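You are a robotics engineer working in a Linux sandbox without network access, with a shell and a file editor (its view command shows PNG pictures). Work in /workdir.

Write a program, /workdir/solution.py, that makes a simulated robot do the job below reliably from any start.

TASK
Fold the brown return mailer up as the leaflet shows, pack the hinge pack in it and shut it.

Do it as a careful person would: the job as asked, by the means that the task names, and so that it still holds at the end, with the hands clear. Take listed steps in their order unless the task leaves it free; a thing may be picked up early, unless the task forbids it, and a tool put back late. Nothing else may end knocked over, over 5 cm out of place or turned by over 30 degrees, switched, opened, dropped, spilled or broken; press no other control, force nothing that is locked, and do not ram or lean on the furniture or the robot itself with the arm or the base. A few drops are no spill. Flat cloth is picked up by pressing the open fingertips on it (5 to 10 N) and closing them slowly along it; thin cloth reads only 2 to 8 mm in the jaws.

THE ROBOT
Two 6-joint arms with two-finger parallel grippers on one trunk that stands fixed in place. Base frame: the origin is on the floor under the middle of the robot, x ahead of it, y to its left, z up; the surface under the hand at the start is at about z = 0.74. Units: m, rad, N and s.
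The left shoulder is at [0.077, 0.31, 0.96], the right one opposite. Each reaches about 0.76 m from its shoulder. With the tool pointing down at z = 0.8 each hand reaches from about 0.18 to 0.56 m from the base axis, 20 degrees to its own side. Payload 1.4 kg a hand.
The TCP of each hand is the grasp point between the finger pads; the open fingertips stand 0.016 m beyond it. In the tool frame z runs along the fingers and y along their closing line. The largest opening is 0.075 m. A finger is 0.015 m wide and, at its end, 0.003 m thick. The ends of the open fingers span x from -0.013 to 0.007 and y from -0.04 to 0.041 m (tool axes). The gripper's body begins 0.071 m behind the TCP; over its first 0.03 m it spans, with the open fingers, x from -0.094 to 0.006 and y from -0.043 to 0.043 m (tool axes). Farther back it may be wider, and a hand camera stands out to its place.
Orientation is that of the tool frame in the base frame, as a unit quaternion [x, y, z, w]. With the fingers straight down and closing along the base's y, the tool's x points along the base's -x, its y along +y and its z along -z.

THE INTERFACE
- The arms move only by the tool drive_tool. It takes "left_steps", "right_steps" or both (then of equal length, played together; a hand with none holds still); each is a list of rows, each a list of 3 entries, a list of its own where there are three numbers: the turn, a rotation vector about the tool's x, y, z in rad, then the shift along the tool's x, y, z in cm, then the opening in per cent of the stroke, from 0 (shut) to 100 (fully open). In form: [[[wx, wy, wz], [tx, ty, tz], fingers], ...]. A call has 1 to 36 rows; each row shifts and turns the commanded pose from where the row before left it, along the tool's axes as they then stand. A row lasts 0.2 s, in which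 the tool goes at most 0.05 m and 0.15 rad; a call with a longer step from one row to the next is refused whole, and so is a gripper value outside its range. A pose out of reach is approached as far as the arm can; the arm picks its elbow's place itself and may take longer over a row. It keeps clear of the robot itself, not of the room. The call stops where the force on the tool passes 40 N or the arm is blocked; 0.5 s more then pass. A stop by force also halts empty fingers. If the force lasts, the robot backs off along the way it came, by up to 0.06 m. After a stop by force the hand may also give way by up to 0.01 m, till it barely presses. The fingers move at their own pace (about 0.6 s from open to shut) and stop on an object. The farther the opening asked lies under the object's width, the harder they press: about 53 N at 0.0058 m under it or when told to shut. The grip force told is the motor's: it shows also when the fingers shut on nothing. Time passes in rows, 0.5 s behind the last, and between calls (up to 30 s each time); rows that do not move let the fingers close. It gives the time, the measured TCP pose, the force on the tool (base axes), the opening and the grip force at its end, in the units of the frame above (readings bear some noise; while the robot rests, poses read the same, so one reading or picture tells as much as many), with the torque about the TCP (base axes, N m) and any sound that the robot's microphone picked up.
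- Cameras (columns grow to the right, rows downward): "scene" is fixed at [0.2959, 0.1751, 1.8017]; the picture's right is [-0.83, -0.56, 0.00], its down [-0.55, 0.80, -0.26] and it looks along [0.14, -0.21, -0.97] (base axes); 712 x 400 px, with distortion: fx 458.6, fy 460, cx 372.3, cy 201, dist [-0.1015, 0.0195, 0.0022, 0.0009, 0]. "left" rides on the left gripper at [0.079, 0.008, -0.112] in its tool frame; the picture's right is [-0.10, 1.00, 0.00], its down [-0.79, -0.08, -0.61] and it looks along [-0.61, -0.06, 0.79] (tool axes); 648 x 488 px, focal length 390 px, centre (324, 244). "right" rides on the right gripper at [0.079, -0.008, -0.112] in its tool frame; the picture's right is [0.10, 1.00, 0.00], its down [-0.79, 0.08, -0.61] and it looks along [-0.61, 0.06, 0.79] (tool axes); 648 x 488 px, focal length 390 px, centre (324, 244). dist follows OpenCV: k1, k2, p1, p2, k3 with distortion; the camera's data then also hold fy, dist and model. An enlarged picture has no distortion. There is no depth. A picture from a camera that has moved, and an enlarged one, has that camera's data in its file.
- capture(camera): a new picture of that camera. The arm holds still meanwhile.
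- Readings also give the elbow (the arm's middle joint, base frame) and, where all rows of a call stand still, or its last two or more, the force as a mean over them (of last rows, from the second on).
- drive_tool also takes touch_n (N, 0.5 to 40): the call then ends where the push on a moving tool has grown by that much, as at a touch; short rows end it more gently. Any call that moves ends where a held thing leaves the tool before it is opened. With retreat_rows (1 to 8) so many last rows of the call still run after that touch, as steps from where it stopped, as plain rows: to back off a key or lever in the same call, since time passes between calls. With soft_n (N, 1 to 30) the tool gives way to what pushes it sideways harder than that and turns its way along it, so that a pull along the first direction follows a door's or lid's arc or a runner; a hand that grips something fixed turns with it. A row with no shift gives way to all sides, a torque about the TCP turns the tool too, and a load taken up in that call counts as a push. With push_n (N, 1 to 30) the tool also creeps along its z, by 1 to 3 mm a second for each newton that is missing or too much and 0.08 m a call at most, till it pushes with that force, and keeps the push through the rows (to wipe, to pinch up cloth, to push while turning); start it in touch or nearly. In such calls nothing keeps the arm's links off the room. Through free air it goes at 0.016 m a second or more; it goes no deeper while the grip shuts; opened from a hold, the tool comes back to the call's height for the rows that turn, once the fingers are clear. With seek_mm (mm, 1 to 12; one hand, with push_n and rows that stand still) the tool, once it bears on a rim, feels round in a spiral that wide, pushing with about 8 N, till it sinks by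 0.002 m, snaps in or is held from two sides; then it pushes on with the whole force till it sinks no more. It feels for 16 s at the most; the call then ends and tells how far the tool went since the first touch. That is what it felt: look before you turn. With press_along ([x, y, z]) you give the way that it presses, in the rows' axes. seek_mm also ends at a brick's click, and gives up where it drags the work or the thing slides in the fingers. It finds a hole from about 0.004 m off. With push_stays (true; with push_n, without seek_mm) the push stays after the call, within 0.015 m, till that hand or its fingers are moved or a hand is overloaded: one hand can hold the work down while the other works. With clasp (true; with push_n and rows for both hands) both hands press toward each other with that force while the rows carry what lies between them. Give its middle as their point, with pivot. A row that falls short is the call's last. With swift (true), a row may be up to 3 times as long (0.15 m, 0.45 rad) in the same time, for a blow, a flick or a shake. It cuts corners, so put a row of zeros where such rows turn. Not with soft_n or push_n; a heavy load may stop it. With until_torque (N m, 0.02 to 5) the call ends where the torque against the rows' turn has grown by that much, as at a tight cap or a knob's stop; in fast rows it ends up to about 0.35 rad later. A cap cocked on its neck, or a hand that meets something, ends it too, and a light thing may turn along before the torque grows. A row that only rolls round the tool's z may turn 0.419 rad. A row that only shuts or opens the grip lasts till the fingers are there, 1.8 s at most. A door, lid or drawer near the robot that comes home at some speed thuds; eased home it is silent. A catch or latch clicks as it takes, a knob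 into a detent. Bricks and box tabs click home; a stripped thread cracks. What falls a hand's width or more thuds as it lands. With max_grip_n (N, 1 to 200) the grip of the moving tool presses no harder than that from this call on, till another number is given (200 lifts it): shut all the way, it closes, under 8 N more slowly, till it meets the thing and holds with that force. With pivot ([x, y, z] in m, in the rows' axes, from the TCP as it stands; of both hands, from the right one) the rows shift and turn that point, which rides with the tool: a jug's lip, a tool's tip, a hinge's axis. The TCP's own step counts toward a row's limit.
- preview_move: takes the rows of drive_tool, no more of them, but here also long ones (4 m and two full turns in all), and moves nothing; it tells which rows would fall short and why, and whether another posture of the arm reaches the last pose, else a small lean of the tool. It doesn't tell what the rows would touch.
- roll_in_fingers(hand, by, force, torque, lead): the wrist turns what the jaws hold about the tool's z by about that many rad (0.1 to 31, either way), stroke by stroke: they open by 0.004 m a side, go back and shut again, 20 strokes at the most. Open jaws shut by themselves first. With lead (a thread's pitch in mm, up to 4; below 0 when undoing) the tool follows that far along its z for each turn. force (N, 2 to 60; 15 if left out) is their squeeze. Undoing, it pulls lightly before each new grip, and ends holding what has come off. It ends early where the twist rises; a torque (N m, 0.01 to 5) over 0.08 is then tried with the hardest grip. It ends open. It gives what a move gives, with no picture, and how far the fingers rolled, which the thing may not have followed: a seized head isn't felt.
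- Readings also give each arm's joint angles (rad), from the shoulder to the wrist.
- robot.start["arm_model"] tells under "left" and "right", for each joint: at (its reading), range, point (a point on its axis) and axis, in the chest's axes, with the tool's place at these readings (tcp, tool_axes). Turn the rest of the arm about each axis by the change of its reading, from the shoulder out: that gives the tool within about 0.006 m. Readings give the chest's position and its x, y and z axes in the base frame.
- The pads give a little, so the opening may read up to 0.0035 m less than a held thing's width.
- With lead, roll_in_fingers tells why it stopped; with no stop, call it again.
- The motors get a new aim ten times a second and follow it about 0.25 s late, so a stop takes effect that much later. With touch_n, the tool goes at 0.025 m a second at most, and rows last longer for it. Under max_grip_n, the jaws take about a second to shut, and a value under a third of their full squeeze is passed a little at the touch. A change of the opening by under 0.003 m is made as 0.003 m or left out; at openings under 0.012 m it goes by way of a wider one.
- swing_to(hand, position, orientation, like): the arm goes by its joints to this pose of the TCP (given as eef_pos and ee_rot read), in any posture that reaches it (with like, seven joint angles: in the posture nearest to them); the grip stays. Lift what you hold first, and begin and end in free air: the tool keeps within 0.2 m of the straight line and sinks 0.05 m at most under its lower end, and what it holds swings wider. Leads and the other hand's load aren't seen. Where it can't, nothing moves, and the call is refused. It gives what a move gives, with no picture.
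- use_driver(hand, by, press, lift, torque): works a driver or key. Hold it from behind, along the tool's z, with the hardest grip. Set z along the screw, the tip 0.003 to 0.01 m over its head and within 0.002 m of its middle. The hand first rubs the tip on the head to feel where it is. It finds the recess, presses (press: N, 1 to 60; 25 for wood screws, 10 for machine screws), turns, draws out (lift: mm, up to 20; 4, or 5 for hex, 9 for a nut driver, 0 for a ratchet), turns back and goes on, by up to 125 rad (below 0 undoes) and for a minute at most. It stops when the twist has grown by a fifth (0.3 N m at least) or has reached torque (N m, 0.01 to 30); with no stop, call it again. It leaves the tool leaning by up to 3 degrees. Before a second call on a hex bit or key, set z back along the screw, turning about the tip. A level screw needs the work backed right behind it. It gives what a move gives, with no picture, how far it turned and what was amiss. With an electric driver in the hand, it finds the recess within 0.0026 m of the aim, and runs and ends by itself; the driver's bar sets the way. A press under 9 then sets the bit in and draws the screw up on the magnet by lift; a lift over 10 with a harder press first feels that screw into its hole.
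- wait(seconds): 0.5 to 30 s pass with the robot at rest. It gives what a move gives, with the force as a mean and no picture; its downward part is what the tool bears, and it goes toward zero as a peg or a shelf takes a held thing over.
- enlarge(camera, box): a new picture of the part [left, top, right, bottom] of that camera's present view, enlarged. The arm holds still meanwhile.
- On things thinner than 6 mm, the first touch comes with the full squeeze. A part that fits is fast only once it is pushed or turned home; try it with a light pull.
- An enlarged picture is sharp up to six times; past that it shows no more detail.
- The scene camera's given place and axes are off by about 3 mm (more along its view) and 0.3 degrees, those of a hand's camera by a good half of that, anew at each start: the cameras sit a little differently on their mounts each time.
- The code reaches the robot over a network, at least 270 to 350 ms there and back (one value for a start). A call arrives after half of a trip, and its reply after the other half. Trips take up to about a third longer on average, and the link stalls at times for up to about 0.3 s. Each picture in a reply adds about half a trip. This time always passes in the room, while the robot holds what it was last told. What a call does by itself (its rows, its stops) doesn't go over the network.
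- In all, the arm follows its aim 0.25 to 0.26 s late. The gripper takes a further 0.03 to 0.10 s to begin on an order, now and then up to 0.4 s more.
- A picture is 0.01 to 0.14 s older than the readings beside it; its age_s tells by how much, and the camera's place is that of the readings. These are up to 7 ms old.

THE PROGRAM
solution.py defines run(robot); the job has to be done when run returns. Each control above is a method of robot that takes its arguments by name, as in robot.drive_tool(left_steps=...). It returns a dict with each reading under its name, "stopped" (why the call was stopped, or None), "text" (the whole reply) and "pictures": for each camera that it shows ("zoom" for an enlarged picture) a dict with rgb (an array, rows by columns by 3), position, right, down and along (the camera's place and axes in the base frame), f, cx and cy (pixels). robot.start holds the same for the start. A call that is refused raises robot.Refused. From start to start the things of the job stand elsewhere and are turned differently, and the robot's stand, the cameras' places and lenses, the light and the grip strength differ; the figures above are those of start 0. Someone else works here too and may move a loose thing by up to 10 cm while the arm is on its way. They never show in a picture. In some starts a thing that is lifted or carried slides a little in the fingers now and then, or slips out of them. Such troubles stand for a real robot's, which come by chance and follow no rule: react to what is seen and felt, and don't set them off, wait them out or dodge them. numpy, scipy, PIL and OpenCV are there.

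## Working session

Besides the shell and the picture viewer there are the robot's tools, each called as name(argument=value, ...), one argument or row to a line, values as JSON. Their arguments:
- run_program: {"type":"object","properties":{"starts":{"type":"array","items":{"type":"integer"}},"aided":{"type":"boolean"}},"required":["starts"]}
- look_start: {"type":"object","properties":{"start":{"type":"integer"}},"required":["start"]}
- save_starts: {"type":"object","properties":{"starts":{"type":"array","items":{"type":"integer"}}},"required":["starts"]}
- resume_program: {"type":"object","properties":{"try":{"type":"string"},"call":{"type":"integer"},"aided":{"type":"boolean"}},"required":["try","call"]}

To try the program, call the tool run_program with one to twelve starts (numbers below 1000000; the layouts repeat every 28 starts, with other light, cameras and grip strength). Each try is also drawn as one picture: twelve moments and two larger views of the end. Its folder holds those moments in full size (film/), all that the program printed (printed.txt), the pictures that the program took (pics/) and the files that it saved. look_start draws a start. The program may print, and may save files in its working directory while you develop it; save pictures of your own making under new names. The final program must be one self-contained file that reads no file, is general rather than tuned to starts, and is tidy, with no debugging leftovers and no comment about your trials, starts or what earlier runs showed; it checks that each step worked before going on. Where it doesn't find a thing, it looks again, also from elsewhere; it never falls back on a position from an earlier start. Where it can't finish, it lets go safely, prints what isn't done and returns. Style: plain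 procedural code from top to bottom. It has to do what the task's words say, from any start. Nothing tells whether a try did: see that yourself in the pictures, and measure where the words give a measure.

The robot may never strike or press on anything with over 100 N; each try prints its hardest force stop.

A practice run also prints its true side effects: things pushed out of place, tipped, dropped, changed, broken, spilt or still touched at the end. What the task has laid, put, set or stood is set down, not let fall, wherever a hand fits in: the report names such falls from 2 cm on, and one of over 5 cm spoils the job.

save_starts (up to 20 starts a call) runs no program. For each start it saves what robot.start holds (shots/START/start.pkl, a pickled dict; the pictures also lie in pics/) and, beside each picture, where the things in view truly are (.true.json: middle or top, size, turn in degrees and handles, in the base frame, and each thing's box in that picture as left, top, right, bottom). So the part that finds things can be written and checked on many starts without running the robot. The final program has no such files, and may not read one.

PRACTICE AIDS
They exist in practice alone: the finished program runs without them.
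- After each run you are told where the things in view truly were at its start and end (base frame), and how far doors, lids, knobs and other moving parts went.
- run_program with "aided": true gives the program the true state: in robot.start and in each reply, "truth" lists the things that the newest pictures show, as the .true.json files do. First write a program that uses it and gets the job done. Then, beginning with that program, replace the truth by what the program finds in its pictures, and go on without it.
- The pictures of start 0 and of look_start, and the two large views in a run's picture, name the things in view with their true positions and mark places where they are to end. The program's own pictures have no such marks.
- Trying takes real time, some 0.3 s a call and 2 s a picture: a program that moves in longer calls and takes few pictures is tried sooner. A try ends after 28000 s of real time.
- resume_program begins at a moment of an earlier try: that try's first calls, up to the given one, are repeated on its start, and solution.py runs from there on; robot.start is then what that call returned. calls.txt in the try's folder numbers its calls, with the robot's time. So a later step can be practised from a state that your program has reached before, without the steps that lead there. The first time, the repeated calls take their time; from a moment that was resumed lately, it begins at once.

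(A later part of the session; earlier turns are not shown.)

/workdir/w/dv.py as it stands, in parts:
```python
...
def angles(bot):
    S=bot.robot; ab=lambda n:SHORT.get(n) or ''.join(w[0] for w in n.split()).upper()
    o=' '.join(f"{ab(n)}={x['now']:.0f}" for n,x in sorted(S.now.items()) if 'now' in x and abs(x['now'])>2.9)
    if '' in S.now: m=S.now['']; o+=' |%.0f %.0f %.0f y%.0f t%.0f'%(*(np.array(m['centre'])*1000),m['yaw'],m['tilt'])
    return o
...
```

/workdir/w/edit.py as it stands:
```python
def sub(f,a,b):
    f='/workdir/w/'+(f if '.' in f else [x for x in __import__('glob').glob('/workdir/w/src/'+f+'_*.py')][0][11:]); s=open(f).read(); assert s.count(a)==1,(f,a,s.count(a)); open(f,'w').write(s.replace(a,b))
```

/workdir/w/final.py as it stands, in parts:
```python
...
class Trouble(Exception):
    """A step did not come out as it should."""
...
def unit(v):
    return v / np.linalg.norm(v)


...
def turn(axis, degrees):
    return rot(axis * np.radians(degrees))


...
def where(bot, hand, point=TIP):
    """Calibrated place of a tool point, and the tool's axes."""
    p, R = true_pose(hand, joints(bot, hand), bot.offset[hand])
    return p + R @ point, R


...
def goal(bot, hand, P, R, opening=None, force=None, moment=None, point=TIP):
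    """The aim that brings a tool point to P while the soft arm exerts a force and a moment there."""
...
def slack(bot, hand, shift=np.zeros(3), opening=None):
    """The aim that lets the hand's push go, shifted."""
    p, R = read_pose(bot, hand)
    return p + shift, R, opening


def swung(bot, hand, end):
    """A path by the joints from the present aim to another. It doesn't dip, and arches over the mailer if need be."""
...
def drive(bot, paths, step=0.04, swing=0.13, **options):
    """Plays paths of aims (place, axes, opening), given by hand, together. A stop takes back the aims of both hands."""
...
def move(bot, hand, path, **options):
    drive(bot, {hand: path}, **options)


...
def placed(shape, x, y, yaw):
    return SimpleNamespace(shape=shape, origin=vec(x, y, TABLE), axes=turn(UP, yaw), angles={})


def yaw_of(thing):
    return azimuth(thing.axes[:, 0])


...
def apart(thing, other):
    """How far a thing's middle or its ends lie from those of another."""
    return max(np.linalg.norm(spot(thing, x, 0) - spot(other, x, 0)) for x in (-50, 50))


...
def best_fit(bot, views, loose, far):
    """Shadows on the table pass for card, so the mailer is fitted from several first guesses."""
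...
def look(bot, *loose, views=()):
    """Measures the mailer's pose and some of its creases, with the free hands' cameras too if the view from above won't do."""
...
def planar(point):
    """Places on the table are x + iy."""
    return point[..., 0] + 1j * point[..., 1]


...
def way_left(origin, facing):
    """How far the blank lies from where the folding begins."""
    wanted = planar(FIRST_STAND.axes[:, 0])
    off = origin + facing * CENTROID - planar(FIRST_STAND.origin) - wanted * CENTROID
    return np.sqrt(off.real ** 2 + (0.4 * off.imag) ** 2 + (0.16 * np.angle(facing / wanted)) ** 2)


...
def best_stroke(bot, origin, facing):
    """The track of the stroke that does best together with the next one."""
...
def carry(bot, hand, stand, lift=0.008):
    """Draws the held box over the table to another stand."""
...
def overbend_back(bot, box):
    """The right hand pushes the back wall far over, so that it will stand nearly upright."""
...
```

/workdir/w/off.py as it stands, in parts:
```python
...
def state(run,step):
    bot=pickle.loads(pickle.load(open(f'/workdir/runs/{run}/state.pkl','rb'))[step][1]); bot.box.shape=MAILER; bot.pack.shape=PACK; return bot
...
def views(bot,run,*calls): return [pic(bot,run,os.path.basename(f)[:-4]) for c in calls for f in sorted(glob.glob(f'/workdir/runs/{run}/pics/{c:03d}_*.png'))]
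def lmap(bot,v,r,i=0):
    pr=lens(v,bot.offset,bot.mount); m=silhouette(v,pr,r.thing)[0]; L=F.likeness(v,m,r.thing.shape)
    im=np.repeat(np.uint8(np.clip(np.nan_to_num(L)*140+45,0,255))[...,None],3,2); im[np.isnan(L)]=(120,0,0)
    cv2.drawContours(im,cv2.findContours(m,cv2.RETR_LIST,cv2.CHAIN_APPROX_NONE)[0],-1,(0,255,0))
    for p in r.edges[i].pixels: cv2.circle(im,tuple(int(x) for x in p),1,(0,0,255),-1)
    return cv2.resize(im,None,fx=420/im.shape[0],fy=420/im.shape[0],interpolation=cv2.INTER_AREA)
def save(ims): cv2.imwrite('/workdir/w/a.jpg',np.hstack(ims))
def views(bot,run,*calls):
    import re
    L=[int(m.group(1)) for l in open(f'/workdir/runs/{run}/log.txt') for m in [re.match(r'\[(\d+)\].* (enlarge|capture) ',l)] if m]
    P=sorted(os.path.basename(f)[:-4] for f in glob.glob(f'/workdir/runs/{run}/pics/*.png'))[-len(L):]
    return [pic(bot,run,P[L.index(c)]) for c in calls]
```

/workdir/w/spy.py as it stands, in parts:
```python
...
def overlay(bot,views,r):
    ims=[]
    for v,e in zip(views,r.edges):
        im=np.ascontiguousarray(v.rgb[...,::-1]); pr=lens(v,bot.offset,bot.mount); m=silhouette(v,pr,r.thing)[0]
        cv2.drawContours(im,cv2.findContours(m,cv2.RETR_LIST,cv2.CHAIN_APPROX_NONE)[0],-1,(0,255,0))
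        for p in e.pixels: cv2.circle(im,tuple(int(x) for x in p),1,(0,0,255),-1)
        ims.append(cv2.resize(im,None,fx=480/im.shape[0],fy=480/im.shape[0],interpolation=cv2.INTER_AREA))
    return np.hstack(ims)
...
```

```bash
cd /workdir; awk '/^\[/{n=substr($1,2)+0} n>=279&&n<=330' runs/080_start64/log.txt | grep -E 'park<let_go|withdraw|SEEN|TROUBLE|hold_by' | sed -E 's/ [lr]\([^)]*\) f\([^)]*\) c[0-9]+ g[0-9]+//g; s/ P[0-9].*//' | cut -c1-150 | head -14;  awk '/^\[/{n=substr($1,2)+0} n>=308' runs/080_start63/log.txt | grep -E 'LIW' | sed -E 's/ [lr]\([^)]*\) f\([^)]*\) c[0-9]+ g[0-9]+//g; s/ P[0-9].*//' | tail -1 | cut -c1-150; cat w/src/d_push.py | sed -n '95,230p'
```

```text
== TROUBLE fold the left ears and side wall : the side wall's tabs don't click @ close_end seat_tabs
[281] withdraw<let_go B=80 F=90 LBE=85 LFE=90 LIW=79 LOW=71 LWT=38 |405 -146 742 y-90 t0
[282] park<let_go B=79 F=90 LBE=83 LFE=90 LIW=70 LOW=52 |405 -146 742 y-90 t0
[285] withdraw<let_go B=78 F=67 LBE=83 LFE=90 LIW=70 |409 -148 741 y-88 t0
[286] park<let_go B=78 F=67 LBE=83 LFE=90 LIW=70 |409 -148 741 y-88 t0
  SEEN at 414 -146 y-88 err 0.8 -0.2 y-0.2 sh0.69 n354 back=79 front=66 // B=78 F=67 LBE=83 LFE=90 LIW=70 
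[301] hold_by_front<close_end B=77 F=88 LBE=83 LFE=90 LIW=70 LOW=52 |409 -148 741 y-88 t0
== TROUBLE fold the left ears and side wall : the mailer doesn't look as it should @ close_end wrapped_ look
[308] withdraw<let_go B=77 F=67 LBE=83 LFE=90 LIW=70 LOW=52 |410 -149 741 y-88 t0
[309] park<let_go B=77 F=67 LBE=83 LFE=90 LIW=70 |410 -149 741 y-88 t0
  SEEN at 409 -149 y-86 err -5.7 -2.2 y1.5 sh0.63 n246 back=76 front=75 // B=77 F=67 LBE=83 LFE=90 LIW=70 
[321] hold_by_front<close_end B=76 F=86 LBE=83 LFE=90 LIW=70 LOW=51 |409 -147 741 y-87 t0
== TROUBLE fold the left ears and side wall : the mailer doesn't look as it should @ close_end wrapped_ look
[328] withdraw<let_go B=76 F=67 LBE=83 LFE=90 LIW=69 |412 -149 741 y-85 t0
[315] hand_views<look B=81 F=79 LBE=88 LFE=88 LIW=80 LOW=86 LWT=52 |382 -58 741 y-98 t0
        bot.box = discover(bot, spot_blank, "blank")
    raise Trouble("the blank doesn't come to its place")


# ---------------------------------------------------------------- the hinge pack

SIDE_STAND = placed(MAILER, 0.413, 0, -90)


def pack_grip(pack, fin, lean, tilt=0.0):
    """Fingertips' place and tool axes across the pack's width; the hand leans along the pack and tilts about its length."""
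    along = pack.axes[:, 0] * fin
    return pack.origin + 0.011 * UP, turn(along, tilt) @ finned(leaning(-lean * along), along)


def best_transfer(pack, target):
    """The best way to take the pack and lay it on a target, as its merit, the hand and both poses; None if out of reach."""
    choices = []
    for hand, fin, lean in product(SIDE, (1, -1), (0, -15, 15, 30)):
        room = lambda P, R: min(margin(hand, P, R), margin(hand, P + 0.07 * UP, R), 0.2)
        tilt = max((0, -6, 6, -12, 12), key=lambda tilt: room(*pack_grip(pack, fin, lean, tilt)) - 0.005 * abs(tilt))
        take = pack_grip(pack, fin, lean, tilt)
        for put in (pack_grip(target, fin, lean), pack_grip(target, -fin, lean)):
            if min(room(*take), room(*put)) > 0.02:
                merit = min(room(*take), room(*put)) - 0.005 * abs(tilt) - 0.001 * abs(lean) + 0.02 * take[1][:, 1] @ put[1][:, 1]
                choices.append((merit, hand, take, put))
    return max(choices, key=lambda choice: choice[0], default=None)


def bed(box):
    """Where the pack is to lie in the box."""
    return placed(PACK, *spot(box, 0, -3)[:2], yaw_of(box))


def find_pack(bot):
    pack = discover(bot, spot_pack, "hinge pack")
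    bot.pack = fit(bot, [scene_view(bot, pack.origin, 0.12)], pack, LYING, reach=0.012).thing
    return bot.pack


def take_pack(bot, target):
    """Lifts the pack; gives the hand, and the pose in which it lays the pack on the target."""
    for _ in range(4):
        transfer = best_transfer(bot.pack, target)
        if transfer is None:
            raise Trouble("the hinge pack lies out of reach")
        _, hand, (P, R), put = transfer
        move(bot, hand, swung(bot, hand, goal(bot, hand, P - 0.07 * R[:, 2], R, STROKE)))
        found = fit(bot, [hand_view(bot, hand)], bot.pack, LYING, reach=0.015)
        if found.share < 0.5:
            park(bot, hand)
            find_pack(bot)
            continue
        shift, bot.pack = apart(found.thing, bot.pack), found.thing
        if shift < 0.004:
            come_to(bot, hand, P - 0.025 * R[:, 2], R, STROKE, np.zeros(3))
            move(bot, hand, [shifted(bot, hand, 0.025 * R[:, 2])] + [shifted(bot, hand, 0.025 * R[:, 2], 0)] * 6, step=0.012, max_grip_n=25)
            move(bot, hand, [goal(bot, hand, P - 0.03 * R[:, 2] + 0.01 * UP, R)], step=0.02)
            check_pack(bot, hand)
            return hand, *put
    raise Trouble("the hinge pack isn't where it was seen")


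def check_pack(bot, hand):
    if not 0.045 < gap(bot, hand) < 0.058:
        raise Trouble("the hinge pack isn't in the jaws")


def lay_pack(bot, hand, P, R, height):
    """From that height over P, sets the pack down and lets go."""
    settle(bot, hand, P + height * UP, R)
    check_pack(bot, hand)
    move(bot, hand, [shifted(bot, hand, -(height + 0.002) * UP)] * 2, step=0.012)
    move(bot, hand, [shifted(bot, hand, opening=0.06)] * 3 + [shifted(bot, hand, 0.075 * UP)], step=0.02, max_grip_n=200)


def hook_pack(bot):
    """Draws the pack nearer with the shut fingers behind its far side."""
    pack = bot.pack
    hand = min(SIDE, key=lambda hand: np.linalg.norm(pack.origin - SHOULDER[hand]))
    outward = unit(flat(pack.origin - SHOULDER[hand]))
    across = max((sign * pack.axes[:, i] for i in (0, 1) for sign in (1, -1)), key=lambda axis: axis @ outward)
    along = pack.axes[:, 0] * np.sign(pack.axes[:, 0] @ outward)
    edge = pack.origin + (0.05 * across if abs(across @ along) > 0.5 else 0.026 * across - 0.022 * along)
    for lean, fin in product((35, 45, 52, 58, 64), (1, -1)):
        R = finned(leaning(-lean * outward), fin * np.cross(UP, across))
        P = edge + 0.015 * UP + outward * (0.006 + 0.011 * sin(lean) / cos(lean))
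        if min(margin(hand, P + height * UP, R) for height in (0, 0.035)) > 0.04:
            at = lambda back, height: goal(bot, hand, P - back * across + height * UP, R, 0)
            move(bot, hand, swung(bot, hand, at(0.1, 0.07)) + [at(0, 0.035)], step=0.03)
            with suppress(Trouble):
                trace(bot, {hand: [(P + height * UP, R, 0) for height in (0.024, 0.012, 0)]})
                move(bot, hand, [at(0.1, 0.002)], step=0.012)
            move(bot, hand, [slack(bot, hand, 0.05 * UP)])
            park(bot, hand)
            return
    raise Trouble("the hinge pack lies out of reach")


def out_of_the_way(pack):
    """Whether the pack lies outside what the blank and the hands sweep, and within reach."""
    clear = off_pack(pack, planar(SIDE_STAND.origin)) > 0.228 and pack.origin[0] > 0.5 and pack.origin[1] > 0.08
    return clear and best_transfer(pack, bed(SIDE_STAND)) is not None


def resting_places(bot):
    """Free places out of the way, the nearest to the pack first."""
    outline = np.concatenate([planar(points) for points in corners(bot.box).values()])
    places = []
    for angle, radius, yaw in product(range(20, 71, 5), (0.27, 0.285, 0.3), range(-90, 90, 30)):
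        place = placed(PACK, *(SIDE_STAND.origin + radius * heading(angle))[:2], yaw)
        ends = planar(corners(place)["pack"])
        if (inland(bot, ends).min() > 0.012 and room_at(bot, ends).min() > 0.04 and off_pack(place, outline).min() > 0.025
                and off_pack(place, planar(SIDE_STAND.origin)) > 0.238):
            places.append(place)
    return sorted(filter(out_of_the_way, places), key=lambda place: apart(place, bot.pack))


def set_pack_aside(bot, needed=True):
    for _ in range(5):
        pack = find_pack(bot)
        if out_of_the_way(pack):
            return
        if best_transfer(pack, bed(SIDE_STAND)) is None:
            hook_pack(bot)
            continue
        transfers = [(transfer[0] + best_transfer(place, bed(SIDE_STAND))[0] + min(0.1, room_at(bot, planar(place.origin)[None])[0]), place)
                     for place in resting_places(bot) for transfer in [best_transfer(pack, place)] if transfer]
        if not transfers:
            break
        hand, P, R = take_pack(bot, max(transfers, key=lambda transfer: transfer[0])[1])
        move(bot, hand, swung(bot, hand, goal(bot, hand, P + 0.035 * UP, R)), step=0.025)
        lay_pack(bot, hand, P, R, 0.035)
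        park(bot, hand)
    if needed:
        raise Trouble("no room is found for the hinge pack")
```

```bash
cd /workdir; grep -hE 'SEEN.*back=(7[6-9]|[89].)' runs/07[5-9]*/log.txt runs/080*/log.txt | sed -E 's/.*sh/sh/; s/ F=.*//' | tr '\n' ';' | cut -c1-900; echo; cd w; python3 - <<'E'
from edit import sub
sub('e','''def overbend_back(bot, box):''','''def overbend_back(bot, box, most):''')
sub('e','''(*range(52, 149, 8), 148, 148)''','''(*range(52, most, 8), most, most, most)''')
sub('e','''        for _ in range(3):
            if look(bot, "back", "front").angles["back"] > 60:
                break
            overbend_back(bot, bot.box)
        else:
            raise Trouble("the back wall doesn't stay up")
''','''        look(bot, "back", "front")
        for most in (152, 156, 160):
            overbend_back(bot, bot.box, most)
            if look(bot, "back", "front").angles["back"] > 85:
                break
        if bot.box.angles["back"] < 75:
            raise Trouble("the back wall doesn't stay up")
''')
sub('e','''box.angles.update({"back": 80, "left back ear": -10, "right back ear": -10})''','''box.angles.update({"back": 84, "left back ear": -12, "right back ear": -12})''')
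sub('e','''    move(bot, hand, [goal(bot, hand, P, R, 0)] * 4, max_grip_n=200)
    P = where(bot, hand)[0]
    for angle in (0, 6, 12, 17, 22):
        if bot.clicks < 2:
            move(bot, hand, [goal(bot, hand, P, turn(inward, angle) @ R, 0, -15 * UP, inward * min(0.8, angle / 6))] * 3, max_grip_n=30)
    if bot.clicks < 2:
        raise Trouble("the side wall's tabs don't click")
''','''    for push in (15, 24):
        move(bot, hand, [goal(bot, hand, P, R, 0)] * 4, max_grip_n=200)
        held = where(bot, hand)[0]
        for angle in (0, 6, 12, 17, 22):
            if bot.clicks < 2:
                rocked = goal(bot, hand, held, turn(inward, angle) @ R, 0, -push * UP, inward * min(0.8, angle / 6))
                move(bot, hand, [rocked] * 3, max_grip_n=2 * push)
        if bot.clicks >= 2:
            return
        move(bot, hand, [slack(bot, hand), goal(bot, hand, P, R, 0.025)], step=0.01)
    raise Trouble("the side wall's tabs don't click")
''')
sub('e','front=90, back=90)','front=90, back=89 if second else 86)')
sub('e','''        carry(bot, "left", HANDOVER_STAND)
''','''        carry(bot, "left", HANDOVER_STAND)
        bot.box.angles["back"] = 74
''')
sub('a','''    """Plays paths of aims (place, axes, opening), given by hand, together. A stop takes back the aims of both hands."""''','''    """Plays paths of aims (place, axes, opening), given by hand, together; False where they ended because a hold was lost."""''')
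sub('a','''                move(bot, hand, idle[hand][1], step=0.015)
            return
''','''                move(bot, hand, idle[hand][1], step=0.015)
            return False
    return True
''')
sub('a','''    drive(bot, {hand: swung(bot, hand, goal(bot, hand, vec(0.29, 0.4 * SIDE[hand], 0.92), R)) for hand in hands})
''','''    for _ in range(3):
        if drive(bot, {hand: swung(bot, hand, goal(bot, hand, vec(0.29, 0.4 * SIDE[hand], 0.92), R)) for hand in hands}):
            break
''')
sub('g','''    for hand in sorted(SIDE.keys() - bot.parked):
        if gap''','''    for hand in ("left", "right", "left"):
        if hand in bot.parked:
            continue
        if gap''')
E
sed -n 1,95p src/d_push.py; cd ..; grep -E 'SEEN|TROUBLE|STEP|weak' runs/080_start72/log.txt | awk '/STEP 1/,/STEP 3/' | sed -E 's/ err.*sh/ sh/; s/ \/\/.*//; s/ +SEEN at//' | cut -c1-70 | tr '\n' ';'
```

```text
sh0.85 n126 back=88 // B=87;sh0.98 n176 back=83 front=58 // LBE=87 LFE=94 RBE=-10 ;sh0.97 n128 back=83 front=85 // B=82;sh0.98 n173 back=83 front=57 // B=82;sh0.99 n181 back=82 front=57 // B=82;sh0.94 n123 back=82 front=86 // B=81;sh0.86 n117 back=82 // B=82;sh0.89 n108 back=80 // B=80;sh0.98 n170 back=81 front=59 //;sh0.99 n138 back=81 front=88 // B=80;sh0.92 n278 back=82 // B=82;sh0.85 n259 back=80 // B=79;sh0.99 n153 back=87 front=39 // B=86;sh0.72 n96 back=85 front=41 // B=85;sh0.82 n107 back=87 front=40 // B=87;sh0.80 n142 back=86 front=40 // B=86;sh0.69 n75 back=82 front=32 // B=82;sh0.69 n77 back=78 front=33 // B=80;sh0.70 n78 back=76 front=32 // B=78;sh0.85 n142 back=86 front=40 // B=85;sh0.87 n127 back=87 front=42 // B=87;sh0.69 n92 back=83 front=26 // B=84;sh0.68 n92 back=80 front=26 // B=81;sh0.69 n94 back=79 front=27 // B=80;sh0.78 n215 back=82 front=44 // B=83;sh0.89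 n129 ba



# ---------------------------------------------------------------- sliding the flat blank into place

CENTROID, GYRATION = 0.0535j, 0.15
OUTLINE = np.array([complex(side * x, y) / 1000 for side in (1, -1) for x, y in (
    (30, -107), (91, -107), (140, -88), (205, -49), (205, 0), (205, 49), (140, 88), (127, 153), (127, 191), (78, 245), (40, 261))])
FIRST_STAND = placed(MAILER, 0.385, -0.165, 180)


def all_strokes():
    """Pushes on the blank's rim, in its frame: how it turns and shifts during each, and the fingertip's track."""
    rim = [(35 - 107j, 1j), (70 - 107j, 1j), (105 - 104j, -0.08 + 1j), (140.5 - 78j, -1), (184 - 50j, 1j), (207 - 30j, -1),
           (207, -1), (207 + 30j, -1), (184 + 50j, -1j), (140.5 + 78j, -1), (115 + 133j, -0.8 + 0.6j), (127 + 172j, -1),
           (108 + 197j, -0.32 - 0.95j), (78 + 232j, -1), (40 + 260.6j, -1j), (8 + 260.6j, -1j)]
    rim = np.r_[rim, -np.conj(rim)]
    strokes = []
    for (place, inward), slant, length in product(rim, (-0.3, 0, 0.3), np.geomspace(0.008, 0.18, 12)):
        place, push = place / 1000, inward * np.exp(1j * slant)
        spin = (np.conj(place - CENTROID) * push).imag / GYRATION ** 2 + 1e-6
        turns = np.exp(1j * spin * np.linspace(0, length / abs(push + 1j * spin * (place - CENTROID)), 5))
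        shifts = (CENTROID + 1j * push / spin) * (1 - turns)
        strokes.append((turns, shifts, np.r_[place - 0.02 * inward, shifts + turns * place]))
    return [np.array(column) for column in zip(*strokes)]


TURNS, SHIFTS, TRACKS = all_strokes()


def way_left(origin, facing):
    """How far the blank lies from where the folding begins."""
    wanted = planar(FIRST_STAND.axes[:, 0])
    off = origin + facing * CENTROID - planar(FIRST_STAND.origin) - wanted * CENTROID
    return np.sqrt(off.real ** 2 + (0.4 * off.imag) ** 2 + (0.16 * np.angle(facing / wanted)) ** 2)


def outcomes(bot, origin, facing):
    """Where each stroke takes the blank, and the way left after it; endless for the strokes that aren't safe."""
    tracks, origins, facings = origin + facing * TRACKS, origin + facing * SHIFTS, facing * TURNS
    reach = np.min([np.abs(tracks - planar(shoulder)).max(1) for shoulder in SHOULDER.values()], 0)
    middles = inland(bot, origins + facings * CENTROID)
    safe = ((reach < 0.6) & (tracks.real.min(1) > 0.235) & (inland(bot, tracks).min(1) > 0.02) & (middles.min(1) > min(0.075, middles[0, 0] - 0.001))
            & (room_at(bot, tracks).min(1) > 0.08) & (off_pack(bot.pack, tracks).min(1) > 0.06))
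    outlines = origins[safe, :, None] + facings[safe, :, None] * OUTLINE
    clear = np.minimum(room_at(bot, outlines), off_pack(bot.pack, outlines)).min(2)
    safe[safe] = clear.min(1) > np.minimum(0.025, clear[:, 0] - 0.002)
    return origins[:, -1], facings[:, -1], np.where(safe, way_left(origins[:, -1], facings[:, -1]), np.inf)


def best_stroke(bot, origin, facing):
    """The track of the stroke that does best together with the next one."""
    origins, facings, left = outcomes(bot, origin, facing)
    order = np.argsort(left)[:np.isfinite(left).sum()]
    if not len(order):
        raise Trouble("the blank can't be pushed from anywhere")
    after = lambda i: min(left[i], outcomes(bot, origins[i], facings[i])[2].min() + 0.003) + 0.25 * left[i]
    return origin + facing * TRACKS[min(np.r_[order[:25], order[25::12]], key=after)]


def stroke_axes(hand, track):
    """Tool axes with which the fingertip slides along a track without digging in, and how far below the table to aim."""
    way, outward = unit(spatial(track[-1], 0) - spatial(track[1], 0)), azimuth(spatial(track[3], 0) - SHOULDER[hand])
    choices = []
    for lean, fin in product((0, 10, 20, 30), range(-90, 91, 30)):
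        R = finned(leaning(-lean * heading(outward)), heading(outward + fin))
        ends = [spatial(place, 0.04) for place in (track[0], track[-1])]
        rises = [(J / STIFFNESS @ J.T)[2] * 1000 for P in ends for J in [jacobian(hand, inverse(hand, P - R @ TIP, R)[0])[:3]]]
        give = min(rise[2] - 1.1 * rise @ way for rise in rises)
        cramped = sum(max(0, 0.15 - margin(hand, P, R)) for P in ends)
        choices.append((min(give, 1.5) - 20 * cramped - 0.015 * lean - 0.001 * abs(fin), R, np.clip(0.003 * give, 0.004, 0.008)))
    return max(choices, key=lambda choice: choice[0])[1:]


def slide_blank(bot):
    """Pushes the blank to its place stroke by stroke; after strokes that did little, the next goes deeper and farther."""
    before, more = None, 0
    for _ in range(20):
        box = look(bot)
        origin, facing = planar(box.origin), planar(box.axes[:, 0])
        if way_left(origin, facing) < 0.012:
            return
        before, more = box, min(more + 0.003, 0.009) if before and apart(box, before) < 0.003 else 0
        track = best_stroke(bot, origin, facing)
        track[-1] += 1.5 * more * unit(track[-1] - track[1])
        hand = min(SIDE, key=lambda hand: np.abs(track - planar(SHOULDER[hand])).max())
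        R, depth = stroke_axes(hand, track)
        depth += more
        at = lambda place, height: goal(bot, hand, spatial(place, height), R, 0)
        move(bot, hand, swung(bot, hand, at(track[0], 0.06)) + [at(track[0], 0.012)])
        with suppress(Trouble):
            move(bot, hand, [at(track[0], height) for height in (0.005, 0, -depth / 2)])
            move(bot, hand, [at(place, -depth) for place in (*track, track[-1])], step=0.015)
        move(bot, hand, [slack(bot, hand, height * UP) for height in (0.012, 0.06)], step=0.015)
        park(bot, hand)
        bot.box = discover(bot, spot_blank, "blank")
== STEP 1 lay the blank ready after call 41; 466 -175 y-57 sh0.98 n204; 397 -152 y-91 sh0.86 n167; 392 -186 y-114 sh0.92 n173; 409 -230 y-147 sh0.92 n162; 411 -148 y-164 sh0.88 n168; 393 -154 y-175 sh0.83 n149; 392 -154 y-176 sh0.84 n150; 392 -154 y-176 sh0.84 n149; 391 -154 y-176 sh0.84 n148; 391 -154 y-176 sh0.83 n148; 391 -154 y-176 sh0.83 n147; 391 -154 y-176 sh0.82 n145; 391 -154 y-176 sh0.83 n147; 391 -154 y-176 sh0.83 n148; 391 -154 y-176 sh0.82 n146; 391 -154 y-176 sh0.81 n145; 391 -154 y-176 sh0.82 n147; 391 -154 y-176 sh0.84 n148; 391 -154 y-176 sh0.83 n148; 391 -155 y-177 sh0.84 n148;== TROUBLE lay the blank ready : the blank doesn't come to its place @; 391 -155 y-177 sh0.83 n147; 391 -155 y-177 sh0.82 n147; 391 -155 y-177 sh0.83 n147; 391 -155 y-177 sh0.81 n145; 391 -155 y-177 sh0.83 n148; 391 -155 y-177 sh0.83 n147; 390 -155 y-177 sh0.83 n147; 390 -155 y-177 sh0.81 n143; 390 -155 y-177 sh0.83 n147; 390 -155 y-177 sh0.82 n146; 390 -155 y-177 sh0.81 n144;== STEP 2 raise the front and the back wall after call 336; 390 -156 y-177 sh0.81 n144; 390 -156 y-177 sh0.82 n146; 390 -19 y167 sh0.84 n118;  weak fit sh0.86 n117 [1.  1.2]; 384 -26 y167 sh0.86 n117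 back=47 front=42;  weak fit sh0.79 n76 [1.1 2. ];  weak fit sh0.40 n38 [2.1 2.3];  weak fit sh0.53 n128 [1.4 0.5];  weak fit sh0.23 n50 [1.6 1.7];== TROUBLE raise the front and the back wall : the mailer doesn't look;  weak fit sh0.82 n90 [1.  1.8]; 385 -28 y167 sh0.82 n90 back=79 front=30;  weak fit sh0.80 n83 [1.1 2. ];  weak fit sh0.29 n24 [3.2 4.2];  weak fit sh0.48 n107 [1.2 0.5];  weak fit sh0.30 n68 [1.6 1.4];== TROUBLE raise the front and the back wall : the mailer doesn't look;  weak fit sh0.81 n93 [1.  1.7]; 386 -26 y168 sh0.81 n93 back=77 front=28;  weak fit sh0.82 n89 [1.1 1.9]; 388 -31 y167 sh0.82 n89 back=76 front=40;== STEP 3 fold the left ears and side wall after call 434;
```

```bash
cd /workdir; w/S 080_start72 121 136 's/ P[0-9].*//' | grep -v SEEN | cut -c1-110;  w/S 080_start72 200 206 's/ P[0-9].*//' | grep -v SEEN | cut -c1-110; cd w; cat > t4.py <<'E'
from off import *
run='080_start72'; bot=state(run,2); b=placed(MAILER,.384,-.026,167); b.angles={'front':38,'back':84,'left back ear':-12,'right back ear':-12}; bot.box=b; O=[]
for calls in ((392,),(392,394),(426,)):
    try: v=views(bot,run,*calls)
    except Exception as e: print(e); continue
    r=F.best_fit(bot,v,('back','front'),False); print(calls,np.round(r.thing.origin*1000),yaw_of(r.thing),r.thing.angles,r.share,r.agreeing,r.doubt[:2])
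    if len(calls)==2: save([overlay(bot,v,r)[:420],lmap(bot,v[0],r)])
E
grep -E '^\[(39[2-6])\]' ../runs/080_start72/log.txt | cut -c1-60; python3 t4.py
```

```text
[121] slide_blank r(-132 122 15) f(-3 -0 -1) c7 g0  |387 -155 742 y-176
[122] slide_blank r(-133 122 2) f(1 -0 -2) c5 g0  |387 -155 742 y-176
[123] slide_blank r(-123 136 2) f(7 3 -3) c5 g0  |387 -155 742 y-176
[124] slide_blank r(-121 134 56) f(-7 1 3) c1 g0  |387 -155 742 y-176
[125] park r(118 238 179) f(3 -0 -0) c4 g0  |387 -155 742 y-176
[129] slide_blank r(-133 121 16) f(-4 -0 -1) c2 g0  |387 -155 742 y-176
[130] slide_blank r(-132 121 1) f(-6 -0 -3) c8 g0  |387 -155 742 y-176
[131] slide_blank r(-123 137 2) f(5 3 -3) c6 g0  |387 -155 742 y-176
[132] slide_blank r(-121 136 57) f(6 -0 1) c1 g0  |387 -155 742 y-176
[133] park r(118 237 179) f(-0 2 1) c5 g0  |387 -155 742 y-176
[201] slide_blank r(-132 120 16) f(-6 0 -1) c5 g0  |386 -155 y-176
[202] slide_blank r(-133 121 2) f(-3 -0 -3) c8 g0  |386 -155 y-176
[203] slide_blank r(-128 128 2) f(8 5 -5) c9 g0  |386 -155 y-176
[204] slide_blank r(-125 127 56) f(-5 0 2) c4 g0  |386 -155 y-176
[205] park r(116 238 179) f(-0 0 1) c5 g0  |386 -155 y-176
[392] look<raise_walls enlarge scene
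[393] hand_views<look l(68 -76 18) f(3 3 -6) c8 g2 r(54 117 
[394] hand_views<look capture right
[395] park<hand_views l(68 -76 18) f(2 2 -7) c7 g2 r(4 387 1
(392,) [385. -27. 740.] 166.9785951036521 {'front': np.float64(41.36161858365664), 'back': np.float64(83.85779181829092), 'left back ear': -12, 'right back ear': -12} 0.7835051546391752 76 [0.00108345 0.00203051]
(392, 394) [383. -27. 740.] 167.2738134457999 {'front': np.float64(40.59220729542254), 'back': np.float64(82.84698075047386), 'left back ear': -12, 'right back ear': -12} 0.6746031746031746 187 [0.00057698 0.00042867]
(426,) [388. -30. 740.] 167.11947394712445 {'front': np.float64(40.46819191082773), 'back': np.float64(75.79416606604393), 'left back ear': -12, 'right back ear': -12} 0.815018315018315 89 [0.00111172 0.00192336]
```

View /workdir/w/a.jpg

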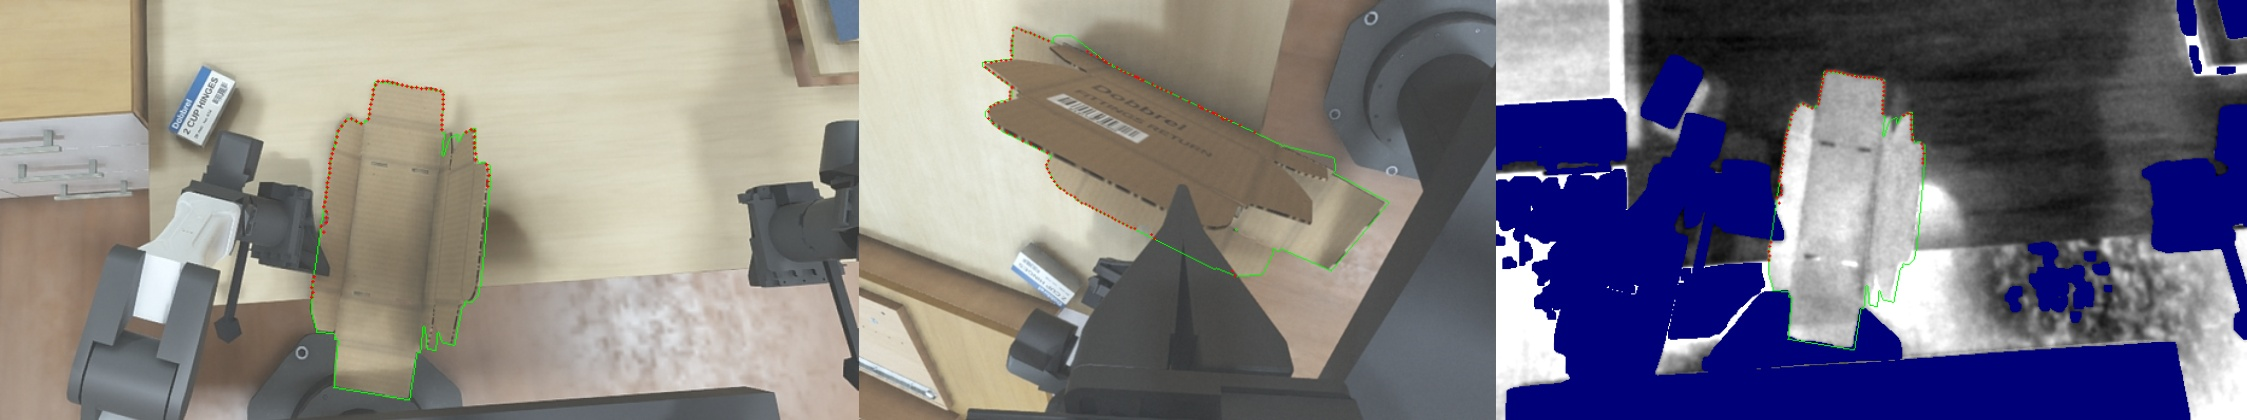

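```bash
cd /workdir/w; python3 - <<'E'
from edit import sub
sub('c','found.doubt[:2].max() < 0.002:','found.doubt[:2].max() < 0.0028:')
sub('d','''    for _ in range(20):
        box = look(bot)
        origin, facing = planar(box.origin), planar(box.axes[:, 0])
        if way_left(origin, facing) < 0.012:
            return
        before, more = box, min(more + 0.003, 0.009) if before and apart(box, before) < 0.003 else 0
        track = best_stroke(bot, origin, facing)
        track[-1] += 1.5 * more * unit(track[-1] - track[1])
''','''    for near in np.linspace(0.012, 0.02, 20):
        box = look(bot)
        origin, facing = planar(box.origin), planar(box.axes[:, 0])
        if way_left(origin, facing) < near:
            return
        before, more = box, min(more + 0.003, 0.006) if before and apart(box, before) < 0.003 else 0
        track = best_stroke(bot, origin, facing)
        way = unit(track[-1] - track[-2])
        track[-1] += 1.5 * more * way
''')
sub('d','''            move(bot, hand, [at(place, -depth) for place in (*track, track[-1])], step=0.015)
''','''            move(bot, hand, [at(place, -depth) for place in (*track, track[-1])], step=0.015)
            beyond = 0
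            for _ in range(2):
                short = ((track[-1] - planar(where(bot, hand)[0])) / way).real
                if short > 0.007:
                    beyond = min(beyond + short - 0.004, 0.03)
                    move(bot, hand, [at(track[-1] + beyond * way, -depth)] * 2, step=0.008)
''')
E
./sol "tries=4"
```

```text
(no output)
```

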